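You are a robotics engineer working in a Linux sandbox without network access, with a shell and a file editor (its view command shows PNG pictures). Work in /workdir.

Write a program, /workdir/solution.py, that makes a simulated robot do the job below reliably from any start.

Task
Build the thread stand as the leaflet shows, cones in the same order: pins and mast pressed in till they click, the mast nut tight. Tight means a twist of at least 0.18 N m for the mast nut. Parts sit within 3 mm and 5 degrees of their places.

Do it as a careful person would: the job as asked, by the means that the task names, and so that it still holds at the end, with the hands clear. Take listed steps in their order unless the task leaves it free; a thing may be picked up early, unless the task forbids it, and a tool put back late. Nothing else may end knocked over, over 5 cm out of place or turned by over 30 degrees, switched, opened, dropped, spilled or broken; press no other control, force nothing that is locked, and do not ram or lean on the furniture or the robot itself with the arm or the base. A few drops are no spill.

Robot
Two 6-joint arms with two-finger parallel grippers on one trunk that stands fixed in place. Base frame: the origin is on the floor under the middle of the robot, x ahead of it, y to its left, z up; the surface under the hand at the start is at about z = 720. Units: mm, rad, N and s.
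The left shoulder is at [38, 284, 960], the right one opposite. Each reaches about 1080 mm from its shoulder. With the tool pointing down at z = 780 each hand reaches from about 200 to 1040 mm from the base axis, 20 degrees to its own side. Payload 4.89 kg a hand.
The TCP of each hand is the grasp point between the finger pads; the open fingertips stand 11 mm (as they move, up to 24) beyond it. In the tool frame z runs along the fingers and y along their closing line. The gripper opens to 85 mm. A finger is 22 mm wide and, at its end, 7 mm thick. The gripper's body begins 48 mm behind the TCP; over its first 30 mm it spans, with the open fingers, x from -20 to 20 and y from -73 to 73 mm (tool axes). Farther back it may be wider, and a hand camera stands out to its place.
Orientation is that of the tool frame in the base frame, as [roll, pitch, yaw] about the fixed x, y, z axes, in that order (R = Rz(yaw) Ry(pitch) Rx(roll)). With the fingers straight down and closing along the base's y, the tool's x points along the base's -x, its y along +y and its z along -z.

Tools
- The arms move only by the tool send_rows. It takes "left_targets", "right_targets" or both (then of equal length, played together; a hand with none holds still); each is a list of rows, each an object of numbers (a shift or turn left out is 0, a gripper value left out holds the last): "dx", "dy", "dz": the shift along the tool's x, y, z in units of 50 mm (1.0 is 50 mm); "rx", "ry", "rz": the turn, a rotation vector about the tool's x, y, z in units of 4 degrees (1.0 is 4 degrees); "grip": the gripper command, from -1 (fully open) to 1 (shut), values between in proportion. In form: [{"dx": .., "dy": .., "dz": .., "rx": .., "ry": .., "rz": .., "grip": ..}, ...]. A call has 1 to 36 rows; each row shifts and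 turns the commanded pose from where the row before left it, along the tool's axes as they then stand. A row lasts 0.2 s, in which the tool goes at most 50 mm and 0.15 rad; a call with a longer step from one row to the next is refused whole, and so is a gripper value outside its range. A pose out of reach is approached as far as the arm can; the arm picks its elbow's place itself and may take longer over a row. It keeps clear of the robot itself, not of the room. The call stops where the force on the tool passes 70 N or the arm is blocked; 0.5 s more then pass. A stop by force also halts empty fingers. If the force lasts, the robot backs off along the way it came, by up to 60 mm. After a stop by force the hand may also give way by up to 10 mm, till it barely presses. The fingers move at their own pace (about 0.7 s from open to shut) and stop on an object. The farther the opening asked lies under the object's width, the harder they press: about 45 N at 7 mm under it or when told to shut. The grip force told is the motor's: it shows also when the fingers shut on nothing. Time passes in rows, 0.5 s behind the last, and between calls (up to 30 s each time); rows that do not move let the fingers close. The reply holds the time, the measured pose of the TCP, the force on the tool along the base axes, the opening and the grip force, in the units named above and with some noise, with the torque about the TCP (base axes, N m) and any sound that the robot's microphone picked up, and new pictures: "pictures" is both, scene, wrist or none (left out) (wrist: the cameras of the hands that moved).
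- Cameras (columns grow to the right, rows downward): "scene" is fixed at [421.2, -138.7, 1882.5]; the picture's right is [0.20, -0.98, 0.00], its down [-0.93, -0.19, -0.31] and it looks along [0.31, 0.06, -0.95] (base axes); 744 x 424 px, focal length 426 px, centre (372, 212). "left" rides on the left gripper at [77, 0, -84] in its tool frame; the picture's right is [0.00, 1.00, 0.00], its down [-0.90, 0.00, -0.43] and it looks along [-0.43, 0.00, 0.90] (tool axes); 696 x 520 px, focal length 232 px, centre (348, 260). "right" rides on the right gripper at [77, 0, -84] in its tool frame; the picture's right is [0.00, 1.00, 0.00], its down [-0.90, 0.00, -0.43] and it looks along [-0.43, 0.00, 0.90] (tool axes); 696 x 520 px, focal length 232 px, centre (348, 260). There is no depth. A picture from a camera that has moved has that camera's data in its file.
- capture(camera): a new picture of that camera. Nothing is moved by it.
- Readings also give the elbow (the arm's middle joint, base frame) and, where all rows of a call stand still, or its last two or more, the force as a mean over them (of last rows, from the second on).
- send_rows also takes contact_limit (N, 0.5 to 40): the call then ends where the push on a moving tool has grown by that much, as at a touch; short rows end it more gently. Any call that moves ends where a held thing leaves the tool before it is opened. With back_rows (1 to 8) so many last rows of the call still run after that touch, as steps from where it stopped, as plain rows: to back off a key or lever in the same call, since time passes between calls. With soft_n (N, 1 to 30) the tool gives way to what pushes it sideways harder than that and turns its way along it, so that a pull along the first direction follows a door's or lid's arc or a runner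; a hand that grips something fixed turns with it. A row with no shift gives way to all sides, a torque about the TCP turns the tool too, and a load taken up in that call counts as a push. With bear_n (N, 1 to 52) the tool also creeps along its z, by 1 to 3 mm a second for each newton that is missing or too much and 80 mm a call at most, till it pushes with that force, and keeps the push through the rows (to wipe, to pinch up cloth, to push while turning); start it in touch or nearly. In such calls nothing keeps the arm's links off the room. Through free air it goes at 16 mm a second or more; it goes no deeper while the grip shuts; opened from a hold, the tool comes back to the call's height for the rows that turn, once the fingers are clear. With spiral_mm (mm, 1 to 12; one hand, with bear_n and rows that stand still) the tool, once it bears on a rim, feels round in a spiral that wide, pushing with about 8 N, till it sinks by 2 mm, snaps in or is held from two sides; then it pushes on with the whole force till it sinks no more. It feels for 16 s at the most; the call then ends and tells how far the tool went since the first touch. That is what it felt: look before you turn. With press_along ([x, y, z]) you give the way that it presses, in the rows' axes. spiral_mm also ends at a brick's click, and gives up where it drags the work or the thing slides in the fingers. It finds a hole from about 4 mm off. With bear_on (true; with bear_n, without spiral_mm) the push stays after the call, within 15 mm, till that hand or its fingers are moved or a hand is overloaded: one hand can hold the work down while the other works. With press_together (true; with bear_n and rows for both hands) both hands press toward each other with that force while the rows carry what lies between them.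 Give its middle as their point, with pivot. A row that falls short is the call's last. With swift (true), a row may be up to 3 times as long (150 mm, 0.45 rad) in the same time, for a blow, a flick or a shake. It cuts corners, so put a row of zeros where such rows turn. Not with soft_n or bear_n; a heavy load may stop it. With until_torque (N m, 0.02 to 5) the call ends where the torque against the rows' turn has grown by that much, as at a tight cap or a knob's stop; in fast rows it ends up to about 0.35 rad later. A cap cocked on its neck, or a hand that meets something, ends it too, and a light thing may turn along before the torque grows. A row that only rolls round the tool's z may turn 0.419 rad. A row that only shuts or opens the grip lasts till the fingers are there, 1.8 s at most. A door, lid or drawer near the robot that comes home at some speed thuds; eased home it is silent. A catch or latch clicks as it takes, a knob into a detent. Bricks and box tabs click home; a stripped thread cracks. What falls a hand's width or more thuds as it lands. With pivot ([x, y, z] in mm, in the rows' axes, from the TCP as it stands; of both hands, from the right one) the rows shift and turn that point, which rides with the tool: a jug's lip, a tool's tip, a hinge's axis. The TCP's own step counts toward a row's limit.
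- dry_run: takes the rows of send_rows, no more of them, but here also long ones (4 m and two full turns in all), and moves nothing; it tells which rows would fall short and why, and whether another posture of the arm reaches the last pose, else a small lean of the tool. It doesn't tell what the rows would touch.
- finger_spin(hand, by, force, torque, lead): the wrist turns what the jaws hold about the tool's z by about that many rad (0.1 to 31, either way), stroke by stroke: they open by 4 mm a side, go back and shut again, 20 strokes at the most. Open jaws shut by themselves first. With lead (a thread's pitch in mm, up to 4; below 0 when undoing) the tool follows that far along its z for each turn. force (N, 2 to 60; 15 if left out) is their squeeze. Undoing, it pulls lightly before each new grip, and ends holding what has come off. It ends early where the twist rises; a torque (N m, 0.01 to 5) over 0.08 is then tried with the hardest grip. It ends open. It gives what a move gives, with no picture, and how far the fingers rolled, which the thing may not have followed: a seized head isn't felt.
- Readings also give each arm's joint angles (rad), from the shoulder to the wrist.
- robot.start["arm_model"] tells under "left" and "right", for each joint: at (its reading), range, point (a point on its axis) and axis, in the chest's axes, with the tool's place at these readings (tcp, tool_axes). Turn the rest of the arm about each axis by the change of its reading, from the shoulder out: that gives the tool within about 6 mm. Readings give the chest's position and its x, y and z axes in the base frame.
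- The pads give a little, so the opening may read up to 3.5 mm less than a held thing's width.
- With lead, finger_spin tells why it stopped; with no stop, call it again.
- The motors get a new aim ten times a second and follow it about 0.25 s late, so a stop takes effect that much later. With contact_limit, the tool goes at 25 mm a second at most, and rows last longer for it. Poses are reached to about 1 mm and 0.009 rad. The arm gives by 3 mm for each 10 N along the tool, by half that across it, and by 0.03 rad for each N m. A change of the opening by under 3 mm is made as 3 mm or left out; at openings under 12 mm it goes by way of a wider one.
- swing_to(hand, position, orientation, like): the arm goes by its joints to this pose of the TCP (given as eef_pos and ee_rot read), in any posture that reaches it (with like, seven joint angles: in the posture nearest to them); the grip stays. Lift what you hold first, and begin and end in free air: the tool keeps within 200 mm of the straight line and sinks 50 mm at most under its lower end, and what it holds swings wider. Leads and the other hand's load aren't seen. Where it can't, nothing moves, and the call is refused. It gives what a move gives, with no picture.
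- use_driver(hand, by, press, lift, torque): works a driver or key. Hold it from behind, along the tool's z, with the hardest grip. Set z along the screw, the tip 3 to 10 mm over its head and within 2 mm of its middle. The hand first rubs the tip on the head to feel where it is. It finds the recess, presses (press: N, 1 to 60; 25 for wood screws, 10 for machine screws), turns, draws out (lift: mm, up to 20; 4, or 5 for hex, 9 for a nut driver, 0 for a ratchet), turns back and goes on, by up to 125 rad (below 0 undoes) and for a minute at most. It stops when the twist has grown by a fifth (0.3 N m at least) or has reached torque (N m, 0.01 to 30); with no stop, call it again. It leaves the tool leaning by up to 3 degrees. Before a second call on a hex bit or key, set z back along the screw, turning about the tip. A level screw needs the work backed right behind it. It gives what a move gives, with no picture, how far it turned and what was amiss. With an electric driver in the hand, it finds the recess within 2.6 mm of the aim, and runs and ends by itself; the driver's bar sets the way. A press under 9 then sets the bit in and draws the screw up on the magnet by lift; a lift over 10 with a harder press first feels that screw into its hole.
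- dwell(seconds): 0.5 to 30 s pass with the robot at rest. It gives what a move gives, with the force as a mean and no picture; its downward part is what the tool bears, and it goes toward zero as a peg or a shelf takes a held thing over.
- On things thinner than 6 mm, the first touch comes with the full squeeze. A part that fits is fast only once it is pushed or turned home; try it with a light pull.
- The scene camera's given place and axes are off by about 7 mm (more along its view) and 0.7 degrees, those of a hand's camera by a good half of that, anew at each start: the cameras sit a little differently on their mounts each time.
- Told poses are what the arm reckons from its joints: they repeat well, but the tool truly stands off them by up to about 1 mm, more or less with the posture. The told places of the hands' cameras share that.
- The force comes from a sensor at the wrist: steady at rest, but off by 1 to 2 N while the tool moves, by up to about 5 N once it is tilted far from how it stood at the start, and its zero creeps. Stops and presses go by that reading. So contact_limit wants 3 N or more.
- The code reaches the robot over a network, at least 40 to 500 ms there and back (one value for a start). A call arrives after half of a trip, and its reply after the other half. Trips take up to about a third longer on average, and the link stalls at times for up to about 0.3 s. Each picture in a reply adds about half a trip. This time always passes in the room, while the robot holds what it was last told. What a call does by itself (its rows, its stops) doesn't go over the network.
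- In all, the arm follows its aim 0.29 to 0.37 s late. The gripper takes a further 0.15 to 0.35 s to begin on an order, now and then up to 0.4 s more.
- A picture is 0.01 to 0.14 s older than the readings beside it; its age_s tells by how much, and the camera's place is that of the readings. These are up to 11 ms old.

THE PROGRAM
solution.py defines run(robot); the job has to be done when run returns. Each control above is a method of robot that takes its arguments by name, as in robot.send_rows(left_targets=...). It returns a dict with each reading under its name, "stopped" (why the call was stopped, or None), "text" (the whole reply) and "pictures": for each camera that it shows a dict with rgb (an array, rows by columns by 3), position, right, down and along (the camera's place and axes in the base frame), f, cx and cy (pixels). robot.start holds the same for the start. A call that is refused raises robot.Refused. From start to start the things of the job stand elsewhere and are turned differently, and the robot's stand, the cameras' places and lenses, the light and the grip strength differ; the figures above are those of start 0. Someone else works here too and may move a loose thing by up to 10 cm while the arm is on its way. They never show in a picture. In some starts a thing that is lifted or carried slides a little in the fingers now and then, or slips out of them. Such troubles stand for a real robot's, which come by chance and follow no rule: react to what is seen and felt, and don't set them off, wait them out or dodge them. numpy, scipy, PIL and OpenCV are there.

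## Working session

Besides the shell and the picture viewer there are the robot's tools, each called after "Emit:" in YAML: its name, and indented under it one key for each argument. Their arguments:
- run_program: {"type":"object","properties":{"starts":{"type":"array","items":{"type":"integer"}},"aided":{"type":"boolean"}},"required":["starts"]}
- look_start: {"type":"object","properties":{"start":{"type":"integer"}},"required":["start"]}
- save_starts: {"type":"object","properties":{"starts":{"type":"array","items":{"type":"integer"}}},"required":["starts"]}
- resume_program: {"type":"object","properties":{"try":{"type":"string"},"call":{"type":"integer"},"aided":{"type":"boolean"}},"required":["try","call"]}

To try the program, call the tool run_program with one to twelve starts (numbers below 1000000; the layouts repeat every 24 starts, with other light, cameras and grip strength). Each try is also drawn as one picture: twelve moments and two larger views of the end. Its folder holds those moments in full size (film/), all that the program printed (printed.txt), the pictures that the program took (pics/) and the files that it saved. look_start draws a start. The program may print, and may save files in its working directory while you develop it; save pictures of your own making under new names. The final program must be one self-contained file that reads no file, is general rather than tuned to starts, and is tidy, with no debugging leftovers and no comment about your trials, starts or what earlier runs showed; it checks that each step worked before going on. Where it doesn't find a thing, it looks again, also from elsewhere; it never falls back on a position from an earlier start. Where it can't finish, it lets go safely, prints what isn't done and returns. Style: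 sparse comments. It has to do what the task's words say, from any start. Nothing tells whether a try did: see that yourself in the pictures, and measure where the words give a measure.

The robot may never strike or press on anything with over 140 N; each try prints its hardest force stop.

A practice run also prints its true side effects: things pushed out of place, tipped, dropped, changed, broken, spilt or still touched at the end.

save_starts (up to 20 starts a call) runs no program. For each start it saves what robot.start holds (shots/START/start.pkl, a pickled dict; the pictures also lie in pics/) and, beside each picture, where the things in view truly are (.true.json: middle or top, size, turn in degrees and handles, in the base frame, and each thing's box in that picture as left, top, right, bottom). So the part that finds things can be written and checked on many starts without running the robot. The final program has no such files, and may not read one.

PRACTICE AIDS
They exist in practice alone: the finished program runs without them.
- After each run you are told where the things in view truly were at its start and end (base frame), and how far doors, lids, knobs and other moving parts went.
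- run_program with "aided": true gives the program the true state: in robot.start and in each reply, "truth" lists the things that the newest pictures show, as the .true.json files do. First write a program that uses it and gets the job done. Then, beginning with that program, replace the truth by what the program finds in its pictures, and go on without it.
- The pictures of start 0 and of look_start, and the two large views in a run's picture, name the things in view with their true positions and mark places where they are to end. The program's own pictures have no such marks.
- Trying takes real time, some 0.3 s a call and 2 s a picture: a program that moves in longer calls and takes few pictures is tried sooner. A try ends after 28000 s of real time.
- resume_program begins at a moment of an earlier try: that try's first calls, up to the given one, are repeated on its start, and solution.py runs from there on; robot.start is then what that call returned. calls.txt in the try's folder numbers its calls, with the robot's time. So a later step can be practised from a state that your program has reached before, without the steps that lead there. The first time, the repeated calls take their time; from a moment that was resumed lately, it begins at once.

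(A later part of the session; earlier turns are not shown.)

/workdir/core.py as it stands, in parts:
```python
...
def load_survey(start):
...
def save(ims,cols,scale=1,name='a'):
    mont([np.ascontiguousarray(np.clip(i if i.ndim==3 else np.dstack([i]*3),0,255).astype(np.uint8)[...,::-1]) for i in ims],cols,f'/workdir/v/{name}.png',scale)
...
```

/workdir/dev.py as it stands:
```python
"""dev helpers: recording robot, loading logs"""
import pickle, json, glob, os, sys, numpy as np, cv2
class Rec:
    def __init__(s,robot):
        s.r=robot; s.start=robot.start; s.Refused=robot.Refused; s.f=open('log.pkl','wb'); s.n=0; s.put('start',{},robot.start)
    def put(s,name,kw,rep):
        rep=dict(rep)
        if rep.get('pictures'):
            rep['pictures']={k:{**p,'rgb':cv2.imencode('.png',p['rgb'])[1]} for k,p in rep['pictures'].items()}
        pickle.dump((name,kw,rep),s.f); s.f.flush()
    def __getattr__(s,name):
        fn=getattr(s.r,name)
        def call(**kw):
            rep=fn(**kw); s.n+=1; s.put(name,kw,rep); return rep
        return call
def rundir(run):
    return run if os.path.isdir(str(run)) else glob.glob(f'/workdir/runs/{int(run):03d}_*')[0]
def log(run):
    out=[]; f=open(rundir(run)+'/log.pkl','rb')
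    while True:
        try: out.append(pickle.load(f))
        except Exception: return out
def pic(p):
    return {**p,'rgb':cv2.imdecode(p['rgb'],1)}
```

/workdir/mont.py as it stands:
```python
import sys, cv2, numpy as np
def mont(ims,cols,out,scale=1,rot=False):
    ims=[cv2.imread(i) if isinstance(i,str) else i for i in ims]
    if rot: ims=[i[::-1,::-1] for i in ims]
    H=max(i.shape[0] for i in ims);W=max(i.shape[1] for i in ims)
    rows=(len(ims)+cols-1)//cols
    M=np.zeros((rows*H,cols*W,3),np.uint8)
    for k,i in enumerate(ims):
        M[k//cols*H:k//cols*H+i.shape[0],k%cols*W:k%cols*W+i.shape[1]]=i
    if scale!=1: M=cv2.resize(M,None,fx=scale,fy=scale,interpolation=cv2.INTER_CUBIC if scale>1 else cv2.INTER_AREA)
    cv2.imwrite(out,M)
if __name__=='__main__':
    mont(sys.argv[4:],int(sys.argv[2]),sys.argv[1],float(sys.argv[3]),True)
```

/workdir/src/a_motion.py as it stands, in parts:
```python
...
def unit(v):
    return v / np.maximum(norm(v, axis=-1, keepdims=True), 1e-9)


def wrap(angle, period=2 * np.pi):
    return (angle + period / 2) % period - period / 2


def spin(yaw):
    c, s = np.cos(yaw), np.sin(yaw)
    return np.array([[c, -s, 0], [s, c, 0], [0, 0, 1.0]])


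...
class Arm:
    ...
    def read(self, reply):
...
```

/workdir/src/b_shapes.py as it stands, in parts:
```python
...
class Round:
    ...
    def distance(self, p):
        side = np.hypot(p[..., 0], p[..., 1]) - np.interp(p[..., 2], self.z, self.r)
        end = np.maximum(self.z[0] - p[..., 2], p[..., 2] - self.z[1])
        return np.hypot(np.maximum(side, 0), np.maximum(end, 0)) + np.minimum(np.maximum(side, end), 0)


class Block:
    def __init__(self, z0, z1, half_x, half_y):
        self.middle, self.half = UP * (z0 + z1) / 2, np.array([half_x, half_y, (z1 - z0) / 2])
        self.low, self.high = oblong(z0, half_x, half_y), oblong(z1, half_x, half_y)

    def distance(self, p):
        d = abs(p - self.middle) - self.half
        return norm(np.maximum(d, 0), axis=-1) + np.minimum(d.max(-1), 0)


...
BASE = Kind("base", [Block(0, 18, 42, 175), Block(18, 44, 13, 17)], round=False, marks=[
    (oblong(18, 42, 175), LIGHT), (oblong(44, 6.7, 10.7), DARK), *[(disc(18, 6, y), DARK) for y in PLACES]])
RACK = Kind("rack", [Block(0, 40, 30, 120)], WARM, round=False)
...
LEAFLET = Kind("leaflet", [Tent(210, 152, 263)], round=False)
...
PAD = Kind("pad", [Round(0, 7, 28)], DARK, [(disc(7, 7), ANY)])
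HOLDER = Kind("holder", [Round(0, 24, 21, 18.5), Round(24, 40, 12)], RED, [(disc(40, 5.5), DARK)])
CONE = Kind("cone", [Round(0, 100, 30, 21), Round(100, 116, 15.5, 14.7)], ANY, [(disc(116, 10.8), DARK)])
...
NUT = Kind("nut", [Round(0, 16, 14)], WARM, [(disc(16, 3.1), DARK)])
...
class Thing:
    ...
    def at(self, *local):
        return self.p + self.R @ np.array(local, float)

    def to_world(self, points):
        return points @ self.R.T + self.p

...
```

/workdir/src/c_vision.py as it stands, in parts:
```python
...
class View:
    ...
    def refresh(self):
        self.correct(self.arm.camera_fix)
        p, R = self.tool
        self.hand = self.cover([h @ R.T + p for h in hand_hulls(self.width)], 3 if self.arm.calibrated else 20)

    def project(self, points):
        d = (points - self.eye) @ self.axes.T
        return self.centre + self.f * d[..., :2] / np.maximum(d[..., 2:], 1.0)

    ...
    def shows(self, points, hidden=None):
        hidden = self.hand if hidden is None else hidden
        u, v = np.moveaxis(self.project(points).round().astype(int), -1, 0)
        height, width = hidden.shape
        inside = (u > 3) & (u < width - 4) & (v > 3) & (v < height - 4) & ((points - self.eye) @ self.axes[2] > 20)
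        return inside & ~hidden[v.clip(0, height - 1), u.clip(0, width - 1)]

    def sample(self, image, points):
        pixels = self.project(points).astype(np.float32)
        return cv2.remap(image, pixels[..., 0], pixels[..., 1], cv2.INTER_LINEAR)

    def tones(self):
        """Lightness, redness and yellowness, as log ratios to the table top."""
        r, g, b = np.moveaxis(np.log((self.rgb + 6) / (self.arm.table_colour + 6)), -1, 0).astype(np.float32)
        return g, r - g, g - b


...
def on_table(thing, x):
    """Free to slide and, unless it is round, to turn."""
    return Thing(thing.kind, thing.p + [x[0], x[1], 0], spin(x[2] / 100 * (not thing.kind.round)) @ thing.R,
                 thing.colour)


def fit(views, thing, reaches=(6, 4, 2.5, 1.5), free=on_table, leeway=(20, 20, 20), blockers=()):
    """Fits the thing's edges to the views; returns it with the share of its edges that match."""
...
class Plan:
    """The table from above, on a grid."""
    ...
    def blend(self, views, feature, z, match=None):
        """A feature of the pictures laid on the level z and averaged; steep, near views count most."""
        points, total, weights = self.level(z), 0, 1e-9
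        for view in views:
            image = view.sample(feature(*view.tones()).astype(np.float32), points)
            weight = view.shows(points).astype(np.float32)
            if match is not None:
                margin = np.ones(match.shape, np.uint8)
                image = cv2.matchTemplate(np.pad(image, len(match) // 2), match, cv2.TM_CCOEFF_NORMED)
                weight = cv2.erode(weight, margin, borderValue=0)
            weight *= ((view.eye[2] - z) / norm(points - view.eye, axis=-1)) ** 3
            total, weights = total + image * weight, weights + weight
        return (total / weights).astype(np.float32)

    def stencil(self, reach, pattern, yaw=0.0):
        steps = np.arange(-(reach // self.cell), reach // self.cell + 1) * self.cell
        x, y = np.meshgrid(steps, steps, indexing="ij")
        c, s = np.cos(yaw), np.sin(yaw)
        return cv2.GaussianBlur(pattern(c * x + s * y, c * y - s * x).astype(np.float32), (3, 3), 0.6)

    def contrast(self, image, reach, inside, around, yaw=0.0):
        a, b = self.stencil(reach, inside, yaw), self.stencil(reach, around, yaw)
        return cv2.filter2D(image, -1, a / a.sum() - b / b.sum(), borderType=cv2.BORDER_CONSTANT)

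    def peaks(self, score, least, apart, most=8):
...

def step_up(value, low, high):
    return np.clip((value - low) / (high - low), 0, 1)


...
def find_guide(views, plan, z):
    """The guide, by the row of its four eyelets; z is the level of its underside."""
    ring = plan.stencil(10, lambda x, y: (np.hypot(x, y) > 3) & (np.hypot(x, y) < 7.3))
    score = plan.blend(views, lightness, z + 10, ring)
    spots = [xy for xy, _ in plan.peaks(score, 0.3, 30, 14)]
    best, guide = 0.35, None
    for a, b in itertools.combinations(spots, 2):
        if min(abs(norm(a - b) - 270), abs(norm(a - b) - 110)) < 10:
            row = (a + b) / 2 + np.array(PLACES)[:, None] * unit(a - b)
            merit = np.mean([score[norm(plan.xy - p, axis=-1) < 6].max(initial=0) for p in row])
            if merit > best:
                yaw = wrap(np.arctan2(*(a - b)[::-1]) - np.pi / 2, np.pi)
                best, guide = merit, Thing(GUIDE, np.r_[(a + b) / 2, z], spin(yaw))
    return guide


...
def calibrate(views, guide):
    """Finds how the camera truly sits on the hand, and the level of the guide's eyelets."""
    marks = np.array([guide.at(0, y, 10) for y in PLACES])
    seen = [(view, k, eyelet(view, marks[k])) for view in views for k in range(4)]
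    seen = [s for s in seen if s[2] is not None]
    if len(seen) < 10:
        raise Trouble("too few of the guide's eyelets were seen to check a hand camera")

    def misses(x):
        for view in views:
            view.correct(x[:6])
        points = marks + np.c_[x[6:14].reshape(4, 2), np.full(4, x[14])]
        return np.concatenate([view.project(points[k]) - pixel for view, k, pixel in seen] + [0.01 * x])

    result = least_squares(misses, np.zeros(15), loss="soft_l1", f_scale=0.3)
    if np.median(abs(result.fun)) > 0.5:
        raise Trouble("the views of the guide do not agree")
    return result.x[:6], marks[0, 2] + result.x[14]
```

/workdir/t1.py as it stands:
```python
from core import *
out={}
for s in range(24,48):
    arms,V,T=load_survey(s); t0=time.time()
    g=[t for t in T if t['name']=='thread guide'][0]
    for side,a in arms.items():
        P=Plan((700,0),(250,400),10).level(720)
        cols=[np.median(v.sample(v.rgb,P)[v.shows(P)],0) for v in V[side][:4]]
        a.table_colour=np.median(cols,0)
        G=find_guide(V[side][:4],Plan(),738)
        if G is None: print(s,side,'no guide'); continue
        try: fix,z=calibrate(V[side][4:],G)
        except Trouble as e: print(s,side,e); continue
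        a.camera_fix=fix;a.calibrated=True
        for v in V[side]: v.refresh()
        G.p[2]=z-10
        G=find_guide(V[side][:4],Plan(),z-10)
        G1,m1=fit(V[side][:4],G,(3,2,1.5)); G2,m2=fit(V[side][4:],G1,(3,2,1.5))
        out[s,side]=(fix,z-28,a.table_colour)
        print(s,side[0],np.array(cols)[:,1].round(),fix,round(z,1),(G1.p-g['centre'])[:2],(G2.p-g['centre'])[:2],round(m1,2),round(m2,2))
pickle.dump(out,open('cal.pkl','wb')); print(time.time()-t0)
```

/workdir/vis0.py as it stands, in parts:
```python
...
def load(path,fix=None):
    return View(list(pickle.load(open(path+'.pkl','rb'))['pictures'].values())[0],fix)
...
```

View /workdir/v/a.png

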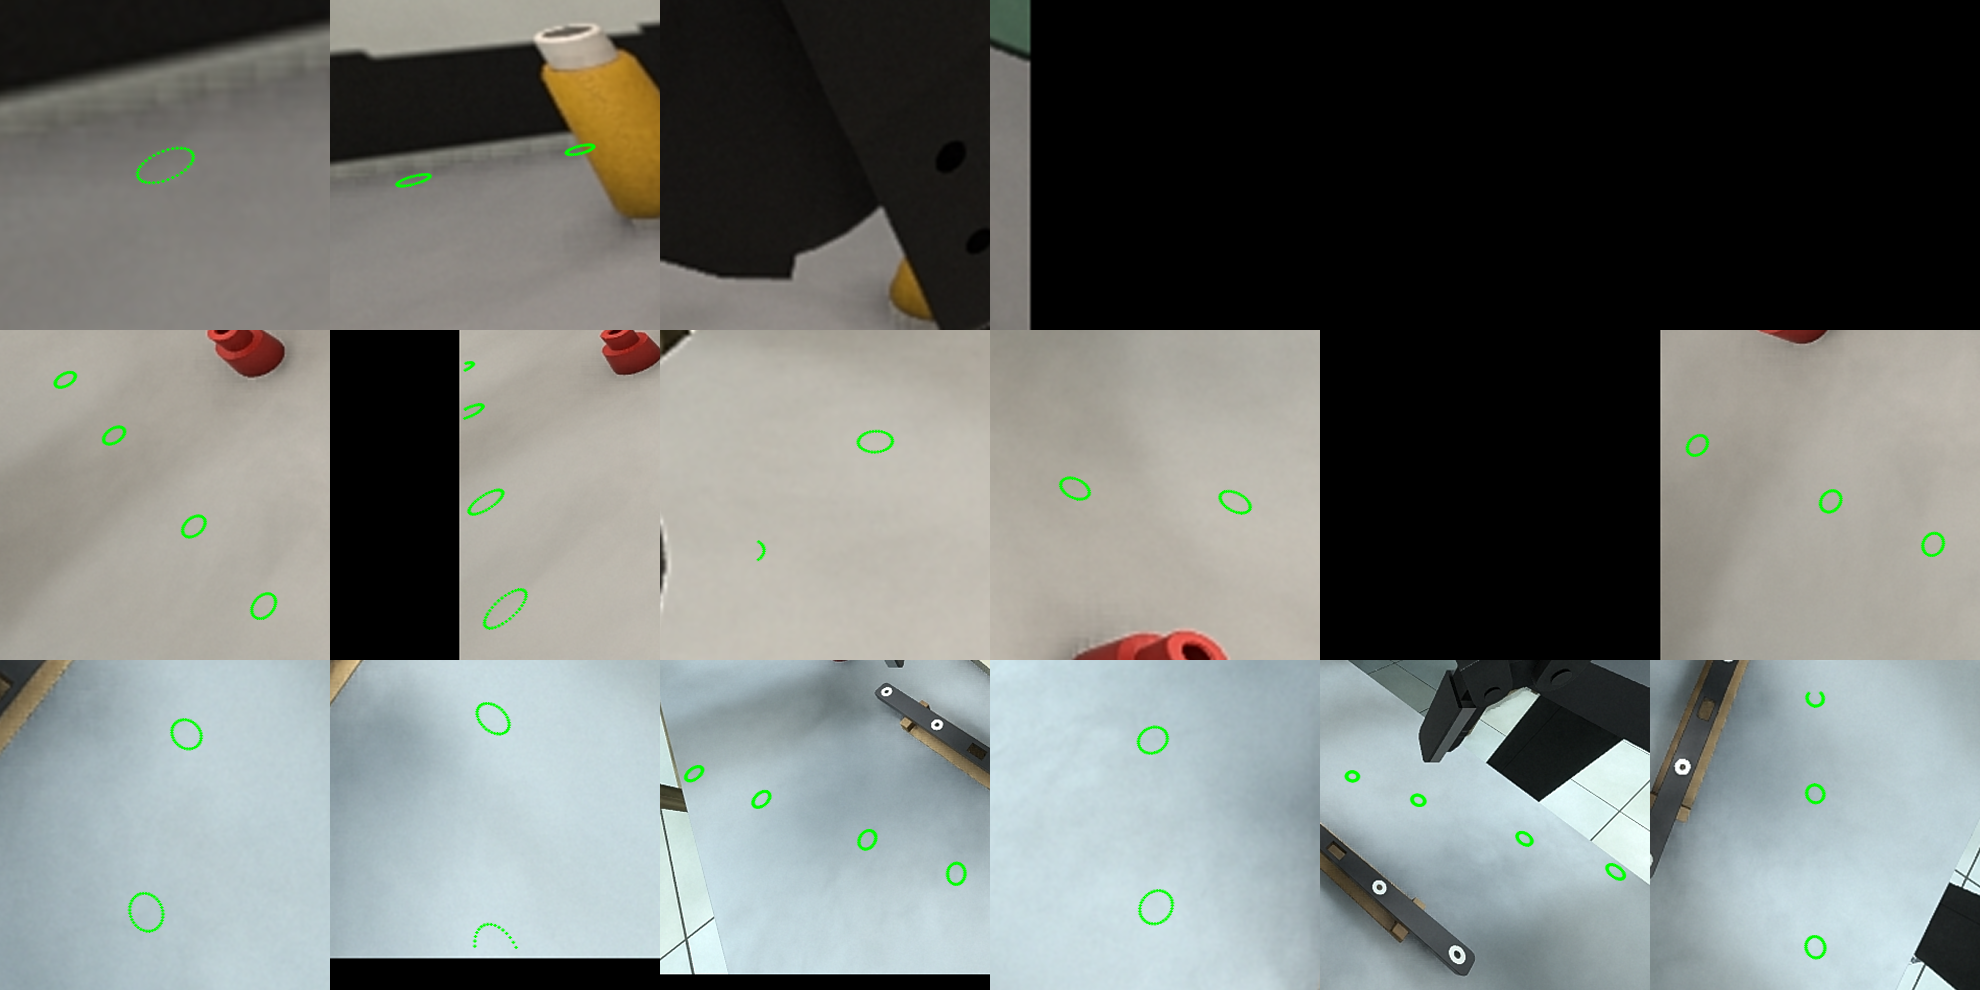

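```bash
cd /workdir && python - <<'E'
s=open('/workdir/src/c_vision.py').read()
s=s.replace('''                margin = np.ones(match.shape, np.uint8)
                image = cv2.matchTemplate(np.pad(image, len(match) // 2), match, cv2.TM_CCOEFF_NORMED)
                weight = cv2.erode(weight, margin, borderValue=0)
''','''                image = likeness(image, match)
                weight = cv2.erode(weight, np.ones(match.shape, np.uint8), borderValue=0)
''')
s=s.replace('''def step_up(''','''def likeness(image, pattern):
    """Correlation with the pattern; faint texture scores low."""
    size, pattern = pattern.shape, (pattern - pattern.mean()) / pattern.std()
    spread = cv2.blur(image * image, size) - cv2.blur(image, size) ** 2
    return cv2.filter2D(image, -1, pattern / pattern.size) / np.sqrt(np.maximum(spread, 0) + 0.08 ** 2)


def step_up(''')
s=s.replace('''        points = marks + np.c_[x[6:14].reshape(4, 2), np.full(4, x[14])]
        return np.concatenate([view.project(points[k]) - pixel for view, k, pixel in seen] + [0.01 * x])

    result = least_squares(misses, np.zeros(15), loss="soft_l1", f_scale=0.3)
''','''        trial = on_table(guide, x[6:9])
        pixels = [view.project(trial.at(0, PLACES[k], 10 + x[9])) - pixel for view, k, pixel in seen]
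        return np.concatenate(pixels + [0.01 * x])

    result = least_squares(misses, np.zeros(10), loss="soft_l1", f_scale=0.3)
''').replace("result.x[14]","result.x[9]")
open('/workdir/src/c_vision.py','w').write(s)
E
sed -i 's/print(s,side\[0\],np.array(cols)\[:,1\].round(),fix,/print(s,side[0],/' t1.py; python t1.py | paste - - 
```

```text
24 l 748.0 [ 1.61 -1.49] [ 0.97 -1.21] 0.99 1.0	24 r 747.5 [-0.51  0.71] [-0.03 -0.13] 0.98 0.99
25 l 748.4 [-0.91  0.3 ] [-0.59  1.17] 1.0 0.99	25 r 748.6 [-0.49 -0.09] [0.28 0.25] 1.0 1.0
26 left no guide	26 r 747.7 [-0.32 -1.25] [ 0.45 -0.23] 0.96 1.0
27 l 748.9 [0.38 0.92] [ 1.02 -0.06] 0.98 1.0	27 r 746.2 [0.34 0.88] [-0.02  0.26] 1.0 0.99
28 l 748.6 [0.37 0.42] [-0.39  0.56] 1.0 1.0	28 r 747.9 [ 0.12 -0.64] [ 0.43 -0.06] 1.0 0.98
29 l 748.7 [0.17 0.09] [-0.31  0.61] 1.0 0.99	29 r 747.5 [-0.64 -0.63] [ 0.01 -0.41] 0.99 1.0
30 l 748.9 [-0.96  0.46] [-0.75  0.67] 1.0 0.98	30 r 747.0 [-0.43  0.43] [-0.4   0.24] 0.9 1.0
31 l 748.9 [-1.69  0.17] [-1.72  0.93] 0.99 1.0	31 r 747.3 [-0.87 -1.71] [-0.23 -1.28] 0.95 1.0
32 l 748.8 [ 0.47 -1.16] [ 0.48 -1.02] 1.0 1.0	32 right no guide
33 l 748.3 [0.42 0.37] [-0.49  0.86] 0.83 0.98	33 r 747.2 [-0.65  0.25] [-0.38  0.27] 1.0 0.99
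34 l 747.2 [-0.89 -1.76] [-1.66 -0.7 ] 0.9 1.0	34 r 747.3 [ 0.28 -0.91] [ 0.3  -0.51] 1.0 1.0
35 l 747.0 [-1.66  0.01] [-1.14 -0.03] 0.96 1.0	35 r 747.4 [-0.76  0.51] [-0.27  0.4 ] 0.99 1.0
36 l 748.6 [ 0.38 -0.06] [-0.42  0.14] 0.99 1.0	36 r 747.9 [-0.77 -0.37] [-0.43 -0.16] 0.83 1.0
37 l 748.6 [-1.15 -0.65] [-1.4  -0.01] 1.0 1.0	37 r 747.3 [-1.36 -0.29] [-0.7  -0.04] 1.0 0.99
38 l 748.8 [-0.49 -0.6 ] [-0.68 -0.34] 1.0 1.0	38 r 746.4 [ 1.95 -1.59] [ 0.94 -1.05] 0.98 0.99
39 l 748.3 [-0.93 -0.34] [-1.29 -0.21] 1.0 1.0	39 r 747.7 [-0.67 -0.15] [-0.48 -0.07] 1.0 1.0
40 l 748.1 [-0.9   0.34] [-0.72  0.62] 1.0 1.0	40 r 747.5 [ 1.09 -1.36] [ 0.35 -1.15] 0.99 0.99
41 l 747.7 [-0.66 -0.5 ] [-0.51 -0.91] 0.96 1.0	41 r 747.8 [-0.42  0.76] [-0.36  0.26] 1.0 1.0
42 l 747.1 [-0.26  1.81] [-0.12  1.61] 0.88 1.0	42 r 747.9 [-1.56  0.8 ] [-1.01  0.27] 1.0 1.0
43 l 747.9 [-0.45 -0.45] [-0.05 -0.72] 0.99 0.97	43 r 747.1 [1.52 0.6 ] [ 0.8  -0.01] 0.99 1.0
44 l 748.8 [-0.84 -1.06] [-0.56  0.09] 0.89 1.0	44 r 746.7 [-0.96  0.12] [-0.56  0.43] 1.0 0.99
45 l 748.7 [0.06 1.72] [0.17 0.9 ] 0.98 0.98	45 r 747.9 [0.04 1.01] [-0.49  0.8 ] 0.99 0.99
46 l 748.8 [-0.54 -2.5 ] [-0.84 -1.8 ] 1.0 0.99	46 r 747.0 [-0.4  -0.82] [-0.31 -0.76] 1.0 1.0
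47 l 748.9 [-0.69 -0.26] [-1.2  -0.59] 0.99 0.99	47 r 748.0 [ 0.21 -0.75] [-0.07 -0.37] 0.98 1.0
4.404438257217407	
```

```bash
cd /workdir && python - <<'E'
s=open('/workdir/src/c_vision.py').read()
s=s.replace('''    score = plan.blend(views, lightness, z + 10, ring)
    spots = [xy for xy, _ in plan.peaks(score, 0.3, 30, 14)]
    best, guide = 0.35, None
    for a, b in itertools.combinations(spots, 2):
        if min(abs(norm(a - b) - 270), abs(norm(a - b) - 110)) < 10:
            row = (a + b) / 2 + np.array(PLACES)[:, None] * unit(a - b)
            merit = np.mean([score[norm(plan.xy - p, axis=-1) < 6].max(initial=0) for p in row])
            if merit > best:
                yaw = wrap(np.arctan2(*(a - b)[::-1]) - np.pi / 2, np.pi)
                best, guide = merit, Thing(GUIDE, np.r_[(a + b) / 2, z], spin(yaw))
    return guide
''','''    best, guide = 0.5, None
    for view in views:
        score = plan.blend([view], lightness, z + 10, ring)
        for a, b in itertools.combinations([xy for xy, _ in plan.peaks(score, 0.4, 30, 12)], 2):
            if abs(norm(a - b) - 270) < 12:
                row = (a + b) / 2 + np.array(PLACES)[:, None] * unit(a - b)
                merit = np.mean([score[norm(plan.xy - p, axis=-1) < 6].max(initial=0) for p in row])
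                if merit > best:
                    yaw = wrap(np.arctan2(*(a - b)[::-1]) - np.pi / 2, np.pi)
                    best, guide = merit, Thing(GUIDE, np.r_[(a + b) / 2, z], spin(yaw))
    return guide
''')
open('/workdir/src/c_vision.py','w').write(s)
E
cat >> core.py <<'E'
def calibrated(s):
    arms,V,T=load_survey(s); cal=pickle.load(open('/workdir/cal.pkl','rb'))
    for side,a in arms.items():
        a.camera_fix,a.table,a.table_colour=cal[s,side]; a.calibrated=True
        for v in V[side]: v.refresh()
    T=list({(t['name'],round(t['centre'][0]),round(t['centre'][1])):t for t in T}.values())
    return arms,V,T
E
python t1.py | grep -v "0\.9\|1\.0"; cat > t3.py <<'E'
from core import *
import collections
S=collections.defaultdict(list); ims=[]
for s in range(24,48):
    arms,V,T=calibrated(s); views=V['left'][:4]+V['right'][:4]
    for t in T:
        c=np.array(t['centre'],float); n=t['name']
        if n=='felt pad':
            pts={'pad':c+[18,0,4],'board':None}
        elif 'cone' in n: pts={n:c}
        else: continue
        for k,p in pts.items():
            if p is None: continue
            for side in V:
                val=[[float(v.sample(x,p[None,None])[0,0]) for x in v.tones()] for v in V[side][:4] if v.shows(p[None])[0] and norm(v.eye-p)<600]
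                if val: S[k].append(np.median(val,0))
    if s in (29,34,46):
        P=Plan(cell=2.0)
        for f in (lambda l,r,y:128+100*l,lambda l,r,y:128+150*r,lambda l,r,y:128+150*y):
            ims.append(P.blend(views,f,738)[::-1,::-1])
for k,v in S.items(): print(k,len(v),np.percentile(v,[2,20,50,80,98],axis=0).T.round(2).tolist())
save(ims,3,0.85)
E
python t3.py
```

```text
8.657820224761963
pad 157 [[-0.82, -0.76, -0.71, -0.67, -0.57], [-0.03, -0.02, -0.01, 0.0, 0.01], [-0.04, -0.02, -0.02, -0.01, 0.0]]
cone holder 169 [[-2.22, -1.72, -1.5, -1.07, -0.45], [0.66, 1.08, 1.27, 1.38, 1.67], [0.04, 0.08, 0.13, 0.17, 0.23]]
brown thread cone 39 [[-1.22, -1.08, -1.01, -0.96, -0.88], [0.25, 0.27, 0.28, 0.28, 0.3], [0.27, 0.29, 0.31, 0.32, 0.34]]
blue thread cone 42 [[-0.83, -0.73, -0.66, -0.59, -0.45], [-0.33, -0.31, -0.3, -0.29, -0.26], [-0.33, -0.32, -0.31, -0.29, -0.27]]
yellow thread cone 31 [[-0.37, -0.28, -0.19, -0.14, -0.08], [0.23, 0.25, 0.26, 0.28, 0.29], [1.17, 1.2, 1.25, 1.29, 1.37]]
white thread cone 43 [[-0.14, -0.02, 0.06, 0.17, 0.26], [0.0, 0.01, 0.02, 0.03, 0.04], [0.04, 0.05, 0.06, 0.07, 0.08]]
```

View /workdir/v/a.png

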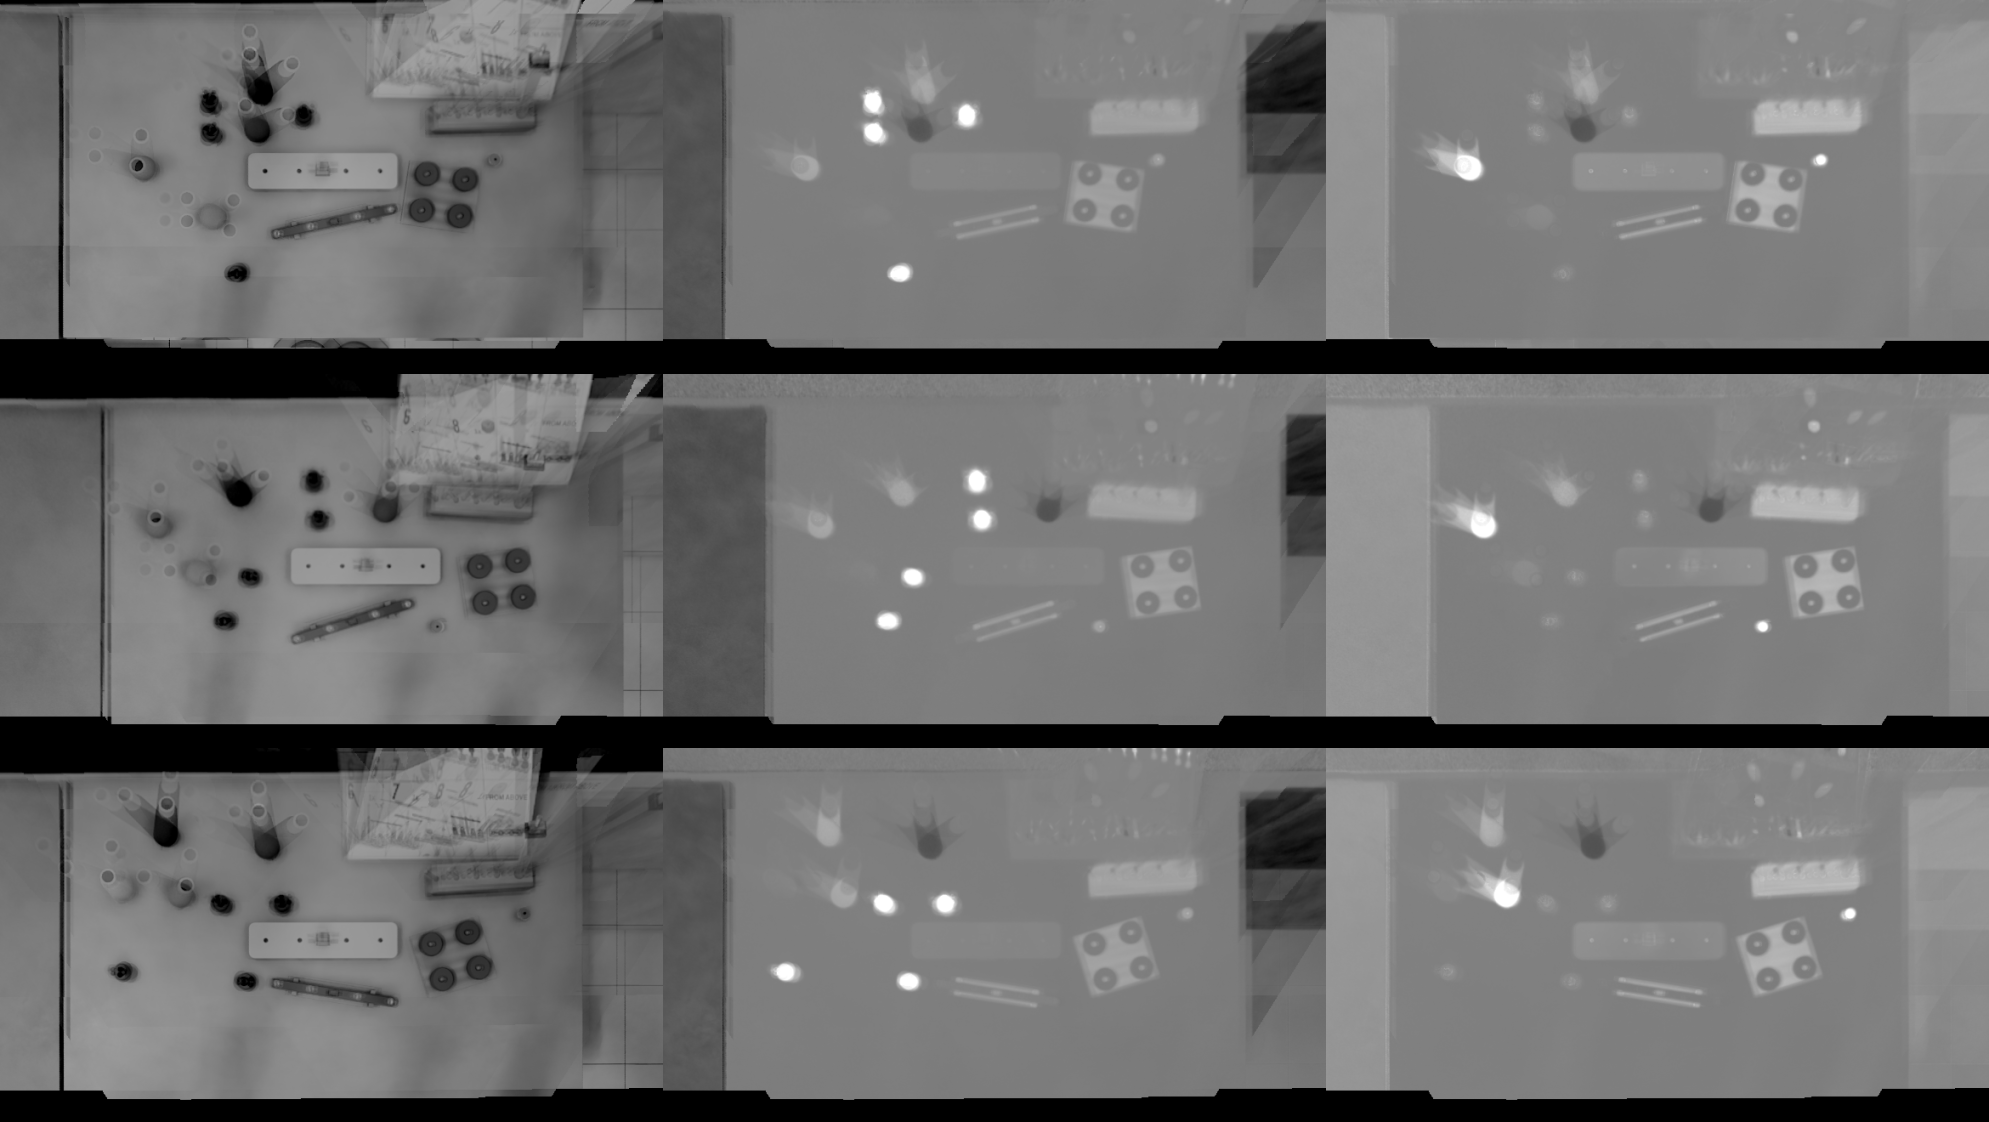

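```bash
cd /workdir
cat > src/d_find.py <<'E'


CONE_TONES = {"brown": (-1.0, 0.28, 0.31), "blue": (-0.66, -0.3, -0.31),
              "yellow": (-0.2, 0.26, 1.2), "white": (0.05, 0.02, 0.06)}


def tint(red, yellow, slack):
    return lambda _, r, y: np.exp(-((r - red) / slack) ** 2 - ((y - yellow) / (1.5 * slack)) ** 2)


def redness(light, red, yellow):
    return step_up(red, 0.45, 0.8)


def brassiness(light, red, yellow):
    return step_up(yellow, 0.5, 0.85)


def feltiness(light, red, yellow):
    return step_up(-light, 0.3, 0.55) * tint(0, 0, 0.12)(light, red, yellow)


def creaminess(light, red, yellow):
    return step_up(light, -0.1, 0.15) * tint(0.03, 0.15, 0.06)(light, red, yellow)


def within(r0, r1):
    return lambda x, y: (np.hypot(x, y) >= r0) & (np.hypot(x, y) < r1)


def boxed(half_x, half_y, rim=0):
    inside = lambda x, y, more: (abs(x) < half_x + more) & (abs(y) < half_y + more)
    return lambda x, y: inside(x, y, rim) & ~inside(x, y, 2) if rim else inside(x, y, 0)


def colour_of(cone, views):
    points = cone.to_world(np.outer(np.arange(15, 90, 10), UP))
    tones = [np.stack([view.sample(t, points[None])[0] for t in view.tones()], 1)[view.shows(points)] for view in views]
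    tone = np.median(np.concatenate(tones + [np.zeros((1, 3))]), 0)
    return min(CONE_TONES, key=lambda name: norm((tone - CONE_TONES[name]) * [0.2, 1, 0.7]))


def find_upright(kind, views, plan, z):
    """All round parts of this kind that stand on the level z, the best match first."""
    if kind is CONE:
        ring = plan.stencil(16, lambda x, y: within(10.8, 15)(x, y) + 0.5 * within(15, 30)(x, y))
        score = plan.blend(views, lightness, z + 116, ring)
    else:
        feature, level, hole, radius = {HOLDER: (redness, 22, 0, 19), NUT: (brassiness, 10, 0, 14),
                                        PAD: (feltiness, 7, 8, 28)}[kind]
        score = plan.contrast(plan.blend(views, feature, z + level), radius + 14,
                              within(hole, radius), within(radius + 3, radius + 12))
    found = []
    for xy, _ in plan.peaks(score, 0.33, 35):
        thing, match = fit(views, Thing(kind, np.r_[xy, z]))
        if match > 0.55:
            thing.colour = colour_of(thing, views) if kind is CONE else ""
            found.append((match, thing))
    return sorted(found, key=lambda f: -f[0])


def best_box(image, plan, inside, around, reach, turns):
    best = (0, None, None)
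    for yaw in np.radians(turns):
        score = plan.contrast(image, reach, inside, around, yaw)
        cell = np.unravel_index(score.argmax(), score.shape)
        best = max(best, (score[cell], plan.xy[cell], yaw), key=lambda b: b[0])
    return best


def find_slab(kind, feature, views, plan, z):
    piece = kind.pieces[0]
    half_x, half_y, _ = piece.half
    image = plan.blend(views, feature, z + piece.z_top)
    score, xy, yaw = best_box(image, plan, boxed(half_x, half_y), boxed(half_x, half_y, 16),
                              np.hypot(half_x, half_y) + 20, range(-90, 90, 3))
    if score > 0.25:
        thing, match = fit(views, Thing(kind, np.r_[xy, z], spin(yaw)), (8, 5, 3, 2, 1.5))
        if match > 0.45:
            return thing


def find_leaflet(views, plan, z, base):
    """By the step from the table to the paper along its lower edge."""
    image = plan.blend(views, lightness, z)
    image[base.distance(plan.level(z)) < 30] = np.median(image)
    strip = lambda x, y: (x > 0) & (x < 24) & (abs(y) < 208)
    around = lambda x, y: (x > -20) & (x < 24) & (abs(y) < 250) & ~((x > -2) & (abs(y) < 214))
    beside = lambda x, y: around(x, y) * (1 + 4 * (abs(y) > 214) * (x > 0))
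    score, xy, yaw = best_box(image.clip(0.8, 1.3), plan, strip, beside, 254, range(-30, 31, 2))
    if score > 0.1:
        return Thing(LEAFLET, np.r_[xy, z], spin(yaw))
E
sed -i 's/self.low, self.high = oblong(z0, half_x, half_y), oblong(z1, half_x, half_y)/self.low, self.high, self.z_top = oblong(z0, half_x, half_y), oblong(z1, half_x, half_y), z1/' src/b_shapes.py
cat > t4.py <<'E'
from core import *
import sys
from multiprocessing import Pool
cv2.setNumThreads(1)
def one(s):
    t0=time.time()
    arms,V,T=calibrated(s); views=V['left'][:4]+V['right'][:4]; z=np.mean([a.table for a in arms.values()])
    P=Plan(); C=Plan(cell=4.0); W={}; line=f'{s} '
    for kind,name,dz in ((CONE,'thread cone',0),(HOLDER,'holder',0),(PAD,'pad',18),(NUT,'nut',0)):
        f=find_upright(kind,views,P,z+dz); W[kind.name]=[t for m,t in f]
        tr=[t for t in T if name in t['name']]
        err=[min([norm(t.p[:2]-x['centre'][:2]) for x in tr if t.colour in x['name']] or [0]) for m,t in f]
        line+=f"{kind.name} {len(f)} m{min([m for m,t in f] or [0]):.2f} e{max(err or [0]):.1f} | "
    base=find_slab(BASE,creaminess,views,C,z); rack=find_slab(RACK,tint(0.28,0.48,0.15),views,C,z); leaf=find_leaflet(views,C,z,base)
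    W.update(base=[base],rack=[rack],leaflet=[leaf],guide=[fit(views,find_guide(views,P,z+18))[0]])
    for t in (base,rack,leaf): line+=(f'{t.p[0]:.0f},{t.p[1]:.0f},{t.yaw:.2f}' if t else 'NONE')+' | '
    pin=[t for t in T if 'pin' in t['name']][0]
    if rack: line+=f"{norm(rack.at(0,95,0)[:2]-pin['centre'][:2]):.1f} {fit(views,rack,(1.5,))[1]:.2f} {fit(views,base,(1.5,))[1]:.2f}"
    line+=' '+str([t.p[:2].round().tolist() for t in W['nut']])+f' {time.time()-t0:.0f}s'
    im=np.dstack([P.blend(views,lambda l,r,y,k=k:150*np.exp(l+(r,0,-y)[k]),z) for k in range(3)]).clip(0,255).astype(np.uint8)
    for k,ts in W.items():
        for t in ts:
            if t is not None: cv2.polylines(im,[((t.to_world(t.kind.pieces[0].low)[:,:2]-P.xy[0,0])/2)[:,::-1].round().astype(np.int32)],True,(0,255,0),1)
    return line,im[::-1,::-1][:,70:-20],{k:[(t.p,t.R,t.colour) for t in ts if t is not None] for k,ts in W.items()}
if __name__=='__main__':
    R=Pool(2).map(one,range(24,48))
    for r in R: print(r[0])
    save([r[1] for r in R],4,0.72); pickle.dump([r[2] for r in R],open('worlds.pkl','wb'))
E
OMP_NUM_THREADS=1 python t4.py
```

```text
24 cone 4 m0.61 e2.9 | holder 4 m0.66 e1.6 | pad 4 m0.71 e1.6 | nut 1 m0.55 e0.0 | 797,-80,0.00 | 930,-344,0.04 | 320,-572,0.00 | 1.0 0.62 0.72 [[841.0, -598.0]] 12s
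25 cone 4 m0.75 e1.5 | holder 4 m0.85 e1.8 | pad 4 m0.78 e1.1 | nut 1 m0.62 e0.0 | 746,-80,0.00 | 885,-373,-0.10 | 408,604,-0.52 | 0.5 0.79 0.82 [[538.0, -372.0]] 12s
26 cone 4 m0.70 e1.8 | holder 4 m0.84 e1.8 | pad 4 m0.70 e1.8 | nut 0 m0.00 e0.0 | 796,69,0.00 | 929,-310,-0.07 | 408,-608,0.52 | 0.9 0.60 0.81 [] 12s
27 cone 4 m0.72 e1.7 | holder 4 m0.82 e1.4 | pad 4 m0.81 e1.2 | nut 1 m0.68 e0.0 | 797,-80,-0.00 | 933,-380,-0.04 | 320,-572,0.00 | 1.2 0.83 0.86 [[548.0, -158.0]] 12s
28 cone 4 m0.74 e1.9 | holder 4 m0.75 e1.1 | pad 4 m0.80 e1.0 | nut 1 m0.65 e0.0 | 797,20,0.00 | 930,-342,-0.12 | 320,-572,0.00 | 0.5 0.81 0.78 [[725.0, -391.0]] 13s
29 cone 4 m0.73 e1.3 | holder 4 m0.72 e1.3 | pad 4 m0.72 e1.1 | nut 1 m0.61 e0.0 | 797,20,0.00 | 922,-355,0.04 | 320,-572,0.00 | 1.1 0.82 0.77 [[825.0, -388.0]] 12s
30 cone 4 m0.66 e2.4 | holder 4 m0.74 e2.7 | pad 4 m0.66 e2.1 | nut 0 m0.00 e0.0 | 746,-29,0.00 | 893,-364,-0.04 | 408,604,-0.52 | 1.5 0.74 0.75 [] 13s
31 cone 4 m0.70 e1.9 | holder 4 m0.67 e2.5 | pad 4 m0.74 e1.8 | nut 1 m0.65 e0.0 | 745,69,0.00 | 885,-225,-0.09 | 396,596,-0.45 | 2.2 0.78 0.69 [[799.0, -405.0]] 12s
32 cone 4 m0.74 e1.7 | holder 4 m0.78 e1.9 | pad 4 m0.69 e0.8 | nut 0 m0.00 e0.0 | 748,-81,-0.00 | 880,-362,-0.01 | 320,-572,0.00 | 1.4 0.65 0.77 [] 12s
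33 cone 4 m0.68 e3.5 | holder 4 m0.79 e3.1 | pad 4 m0.66 e1.7 | nut 0 m0.00 e0.0 | 747,71,0.00 | 877,-291,0.06 | 408,604,-0.52 | 1.3 0.70 0.74 [] 13s
34 cone 4 m0.68 e2.0 | holder 4 m0.80 e1.9 | pad 4 m0.80 e1.2 | nut 1 m0.58 e0.0 | 747,-81,-0.00 | 894,-350,-0.05 | 320,-572,0.00 | 1.4 0.75 0.76 [[604.0, -251.0]] 12s
35 cone 4 m0.68 e1.9 | holder 4 m0.76 e1.2 | pad 4 m0.68 e0.9 | nut 0 m0.00 e0.0 | 796,-30,-0.00 | 931,-322,0.11 | 320,-572,0.00 | 1.0 0.66 0.77 [] 12s
36 cone 4 m0.61 e2.2 | holder 4 m0.65 e0.9 | pad 4 m0.57 e3.0 | nut 0 m0.00 e0.0 | 697,-130,0.00 | 833,-438,-0.08 | 320,-572,0.00 | 1.3 0.76 0.69 [] 13s
37 cone 4 m0.72 e1.6 | holder 4 m0.82 e1.9 | pad 4 m0.80 e0.6 | nut 1 m0.62 e0.0 | 796,-131,0.00 | 942,-425,-0.00 | 320,-572,0.00 | 1.2 0.74 0.82 [[660.0, -301.0]] 12s
38 cone 4 m0.58 e1.4 | holder 4 m0.63 e2.5 | pad 4 m0.81 e2.2 | nut 0 m0.00 e0.0 | 797,18,0.00 | 941,-295,0.03 | 408,604,-0.52 | 2.7 0.86 0.74 [] 11s
39 cone 4 m0.78 e1.4 | holder 4 m0.82 e1.7 | pad 4 m0.84 e0.9 | nut 1 m0.56 e0.0 | 796,-30,0.00 | 916,-380,0.04 | 412,604,-0.52 | 2.0 0.77 0.84 [[801.0, -568.0]] 12s
40 cone 3 m0.60 e2.5 | holder 4 m0.62 e1.9 | pad 4 m0.75 e1.7 | nut 0 m0.00 e0.0 | 797,-81,-0.00 | 926,-389,0.00 | 320,-572,0.00 | 2.7 0.81 0.73 [] 12s
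41 cone 4 m0.72 e1.2 | holder 4 m0.74 e1.6 | pad 4 m0.82 e1.6 | nut 0 m0.00 e0.0 | 796,20,-0.00 | 920,-321,0.05 | 408,604,-0.52 | 2.3 0.75 0.83 [] 12s
42 cone 3 m0.62 e1.4 | holder 4 m0.68 e1.4 | pad 4 m0.76 e1.1 | nut 1 m0.63 e0.0 | 796,71,-0.00 | 938,-267,0.02 | 320,-572,0.00 | 0.5 0.73 0.74 [[783.0, -357.0]] 12s
43 cone 4 m0.65 e1.6 | holder 4 m0.74 e1.2 | pad 4 m0.68 e0.9 | nut 1 m0.57 e0.0 | 747,-80,0.00 | 896,-288,-0.00 | 320,-572,0.00 | 1.9 0.71 0.75 [[540.0, -335.0]] 12s
44 cone 4 m0.67 e2.9 | holder 4 m0.71 e2.1 | pad 4 m0.69 e1.4 | nut 1 m0.56 e0.0 | 796,19,0.00 | 921,-317,0.03 | 408,604,-0.52 | 1.2 0.61 0.76 [[917.0, -36.0]] 11s
45 cone 4 m0.77 e2.2 | holder 4 m0.68 e1.7 | pad 4 m0.72 e1.9 | nut 1 m0.60 e0.0 | 747,-29,-0.00 | 877,-277,-0.05 | 364,-588,0.31 | 1.7 0.76 0.80 [[819.0, -514.0]] 12s
46 cone 4 m0.77 e2.2 | holder 4 m0.84 e2.6 | pad 4 m0.71 e1.2 | nut 0 m0.00 e0.0 | 747,19,0.00 | 891,-351,0.07 | 408,604,-0.52 | 1.2 0.68 0.81 [] 12s
47 cone 4 m0.71 e0.5 | holder 4 m0.79 e0.8 | pad 4 m0.81 e0.5 | nut 1 m0.57 e0.0 | 847,-30,0.00 | 975,-386,-0.05 | 396,-600,0.45 | 0.9 0.86 0.77 [[863.0, -561.0]] 12s
```

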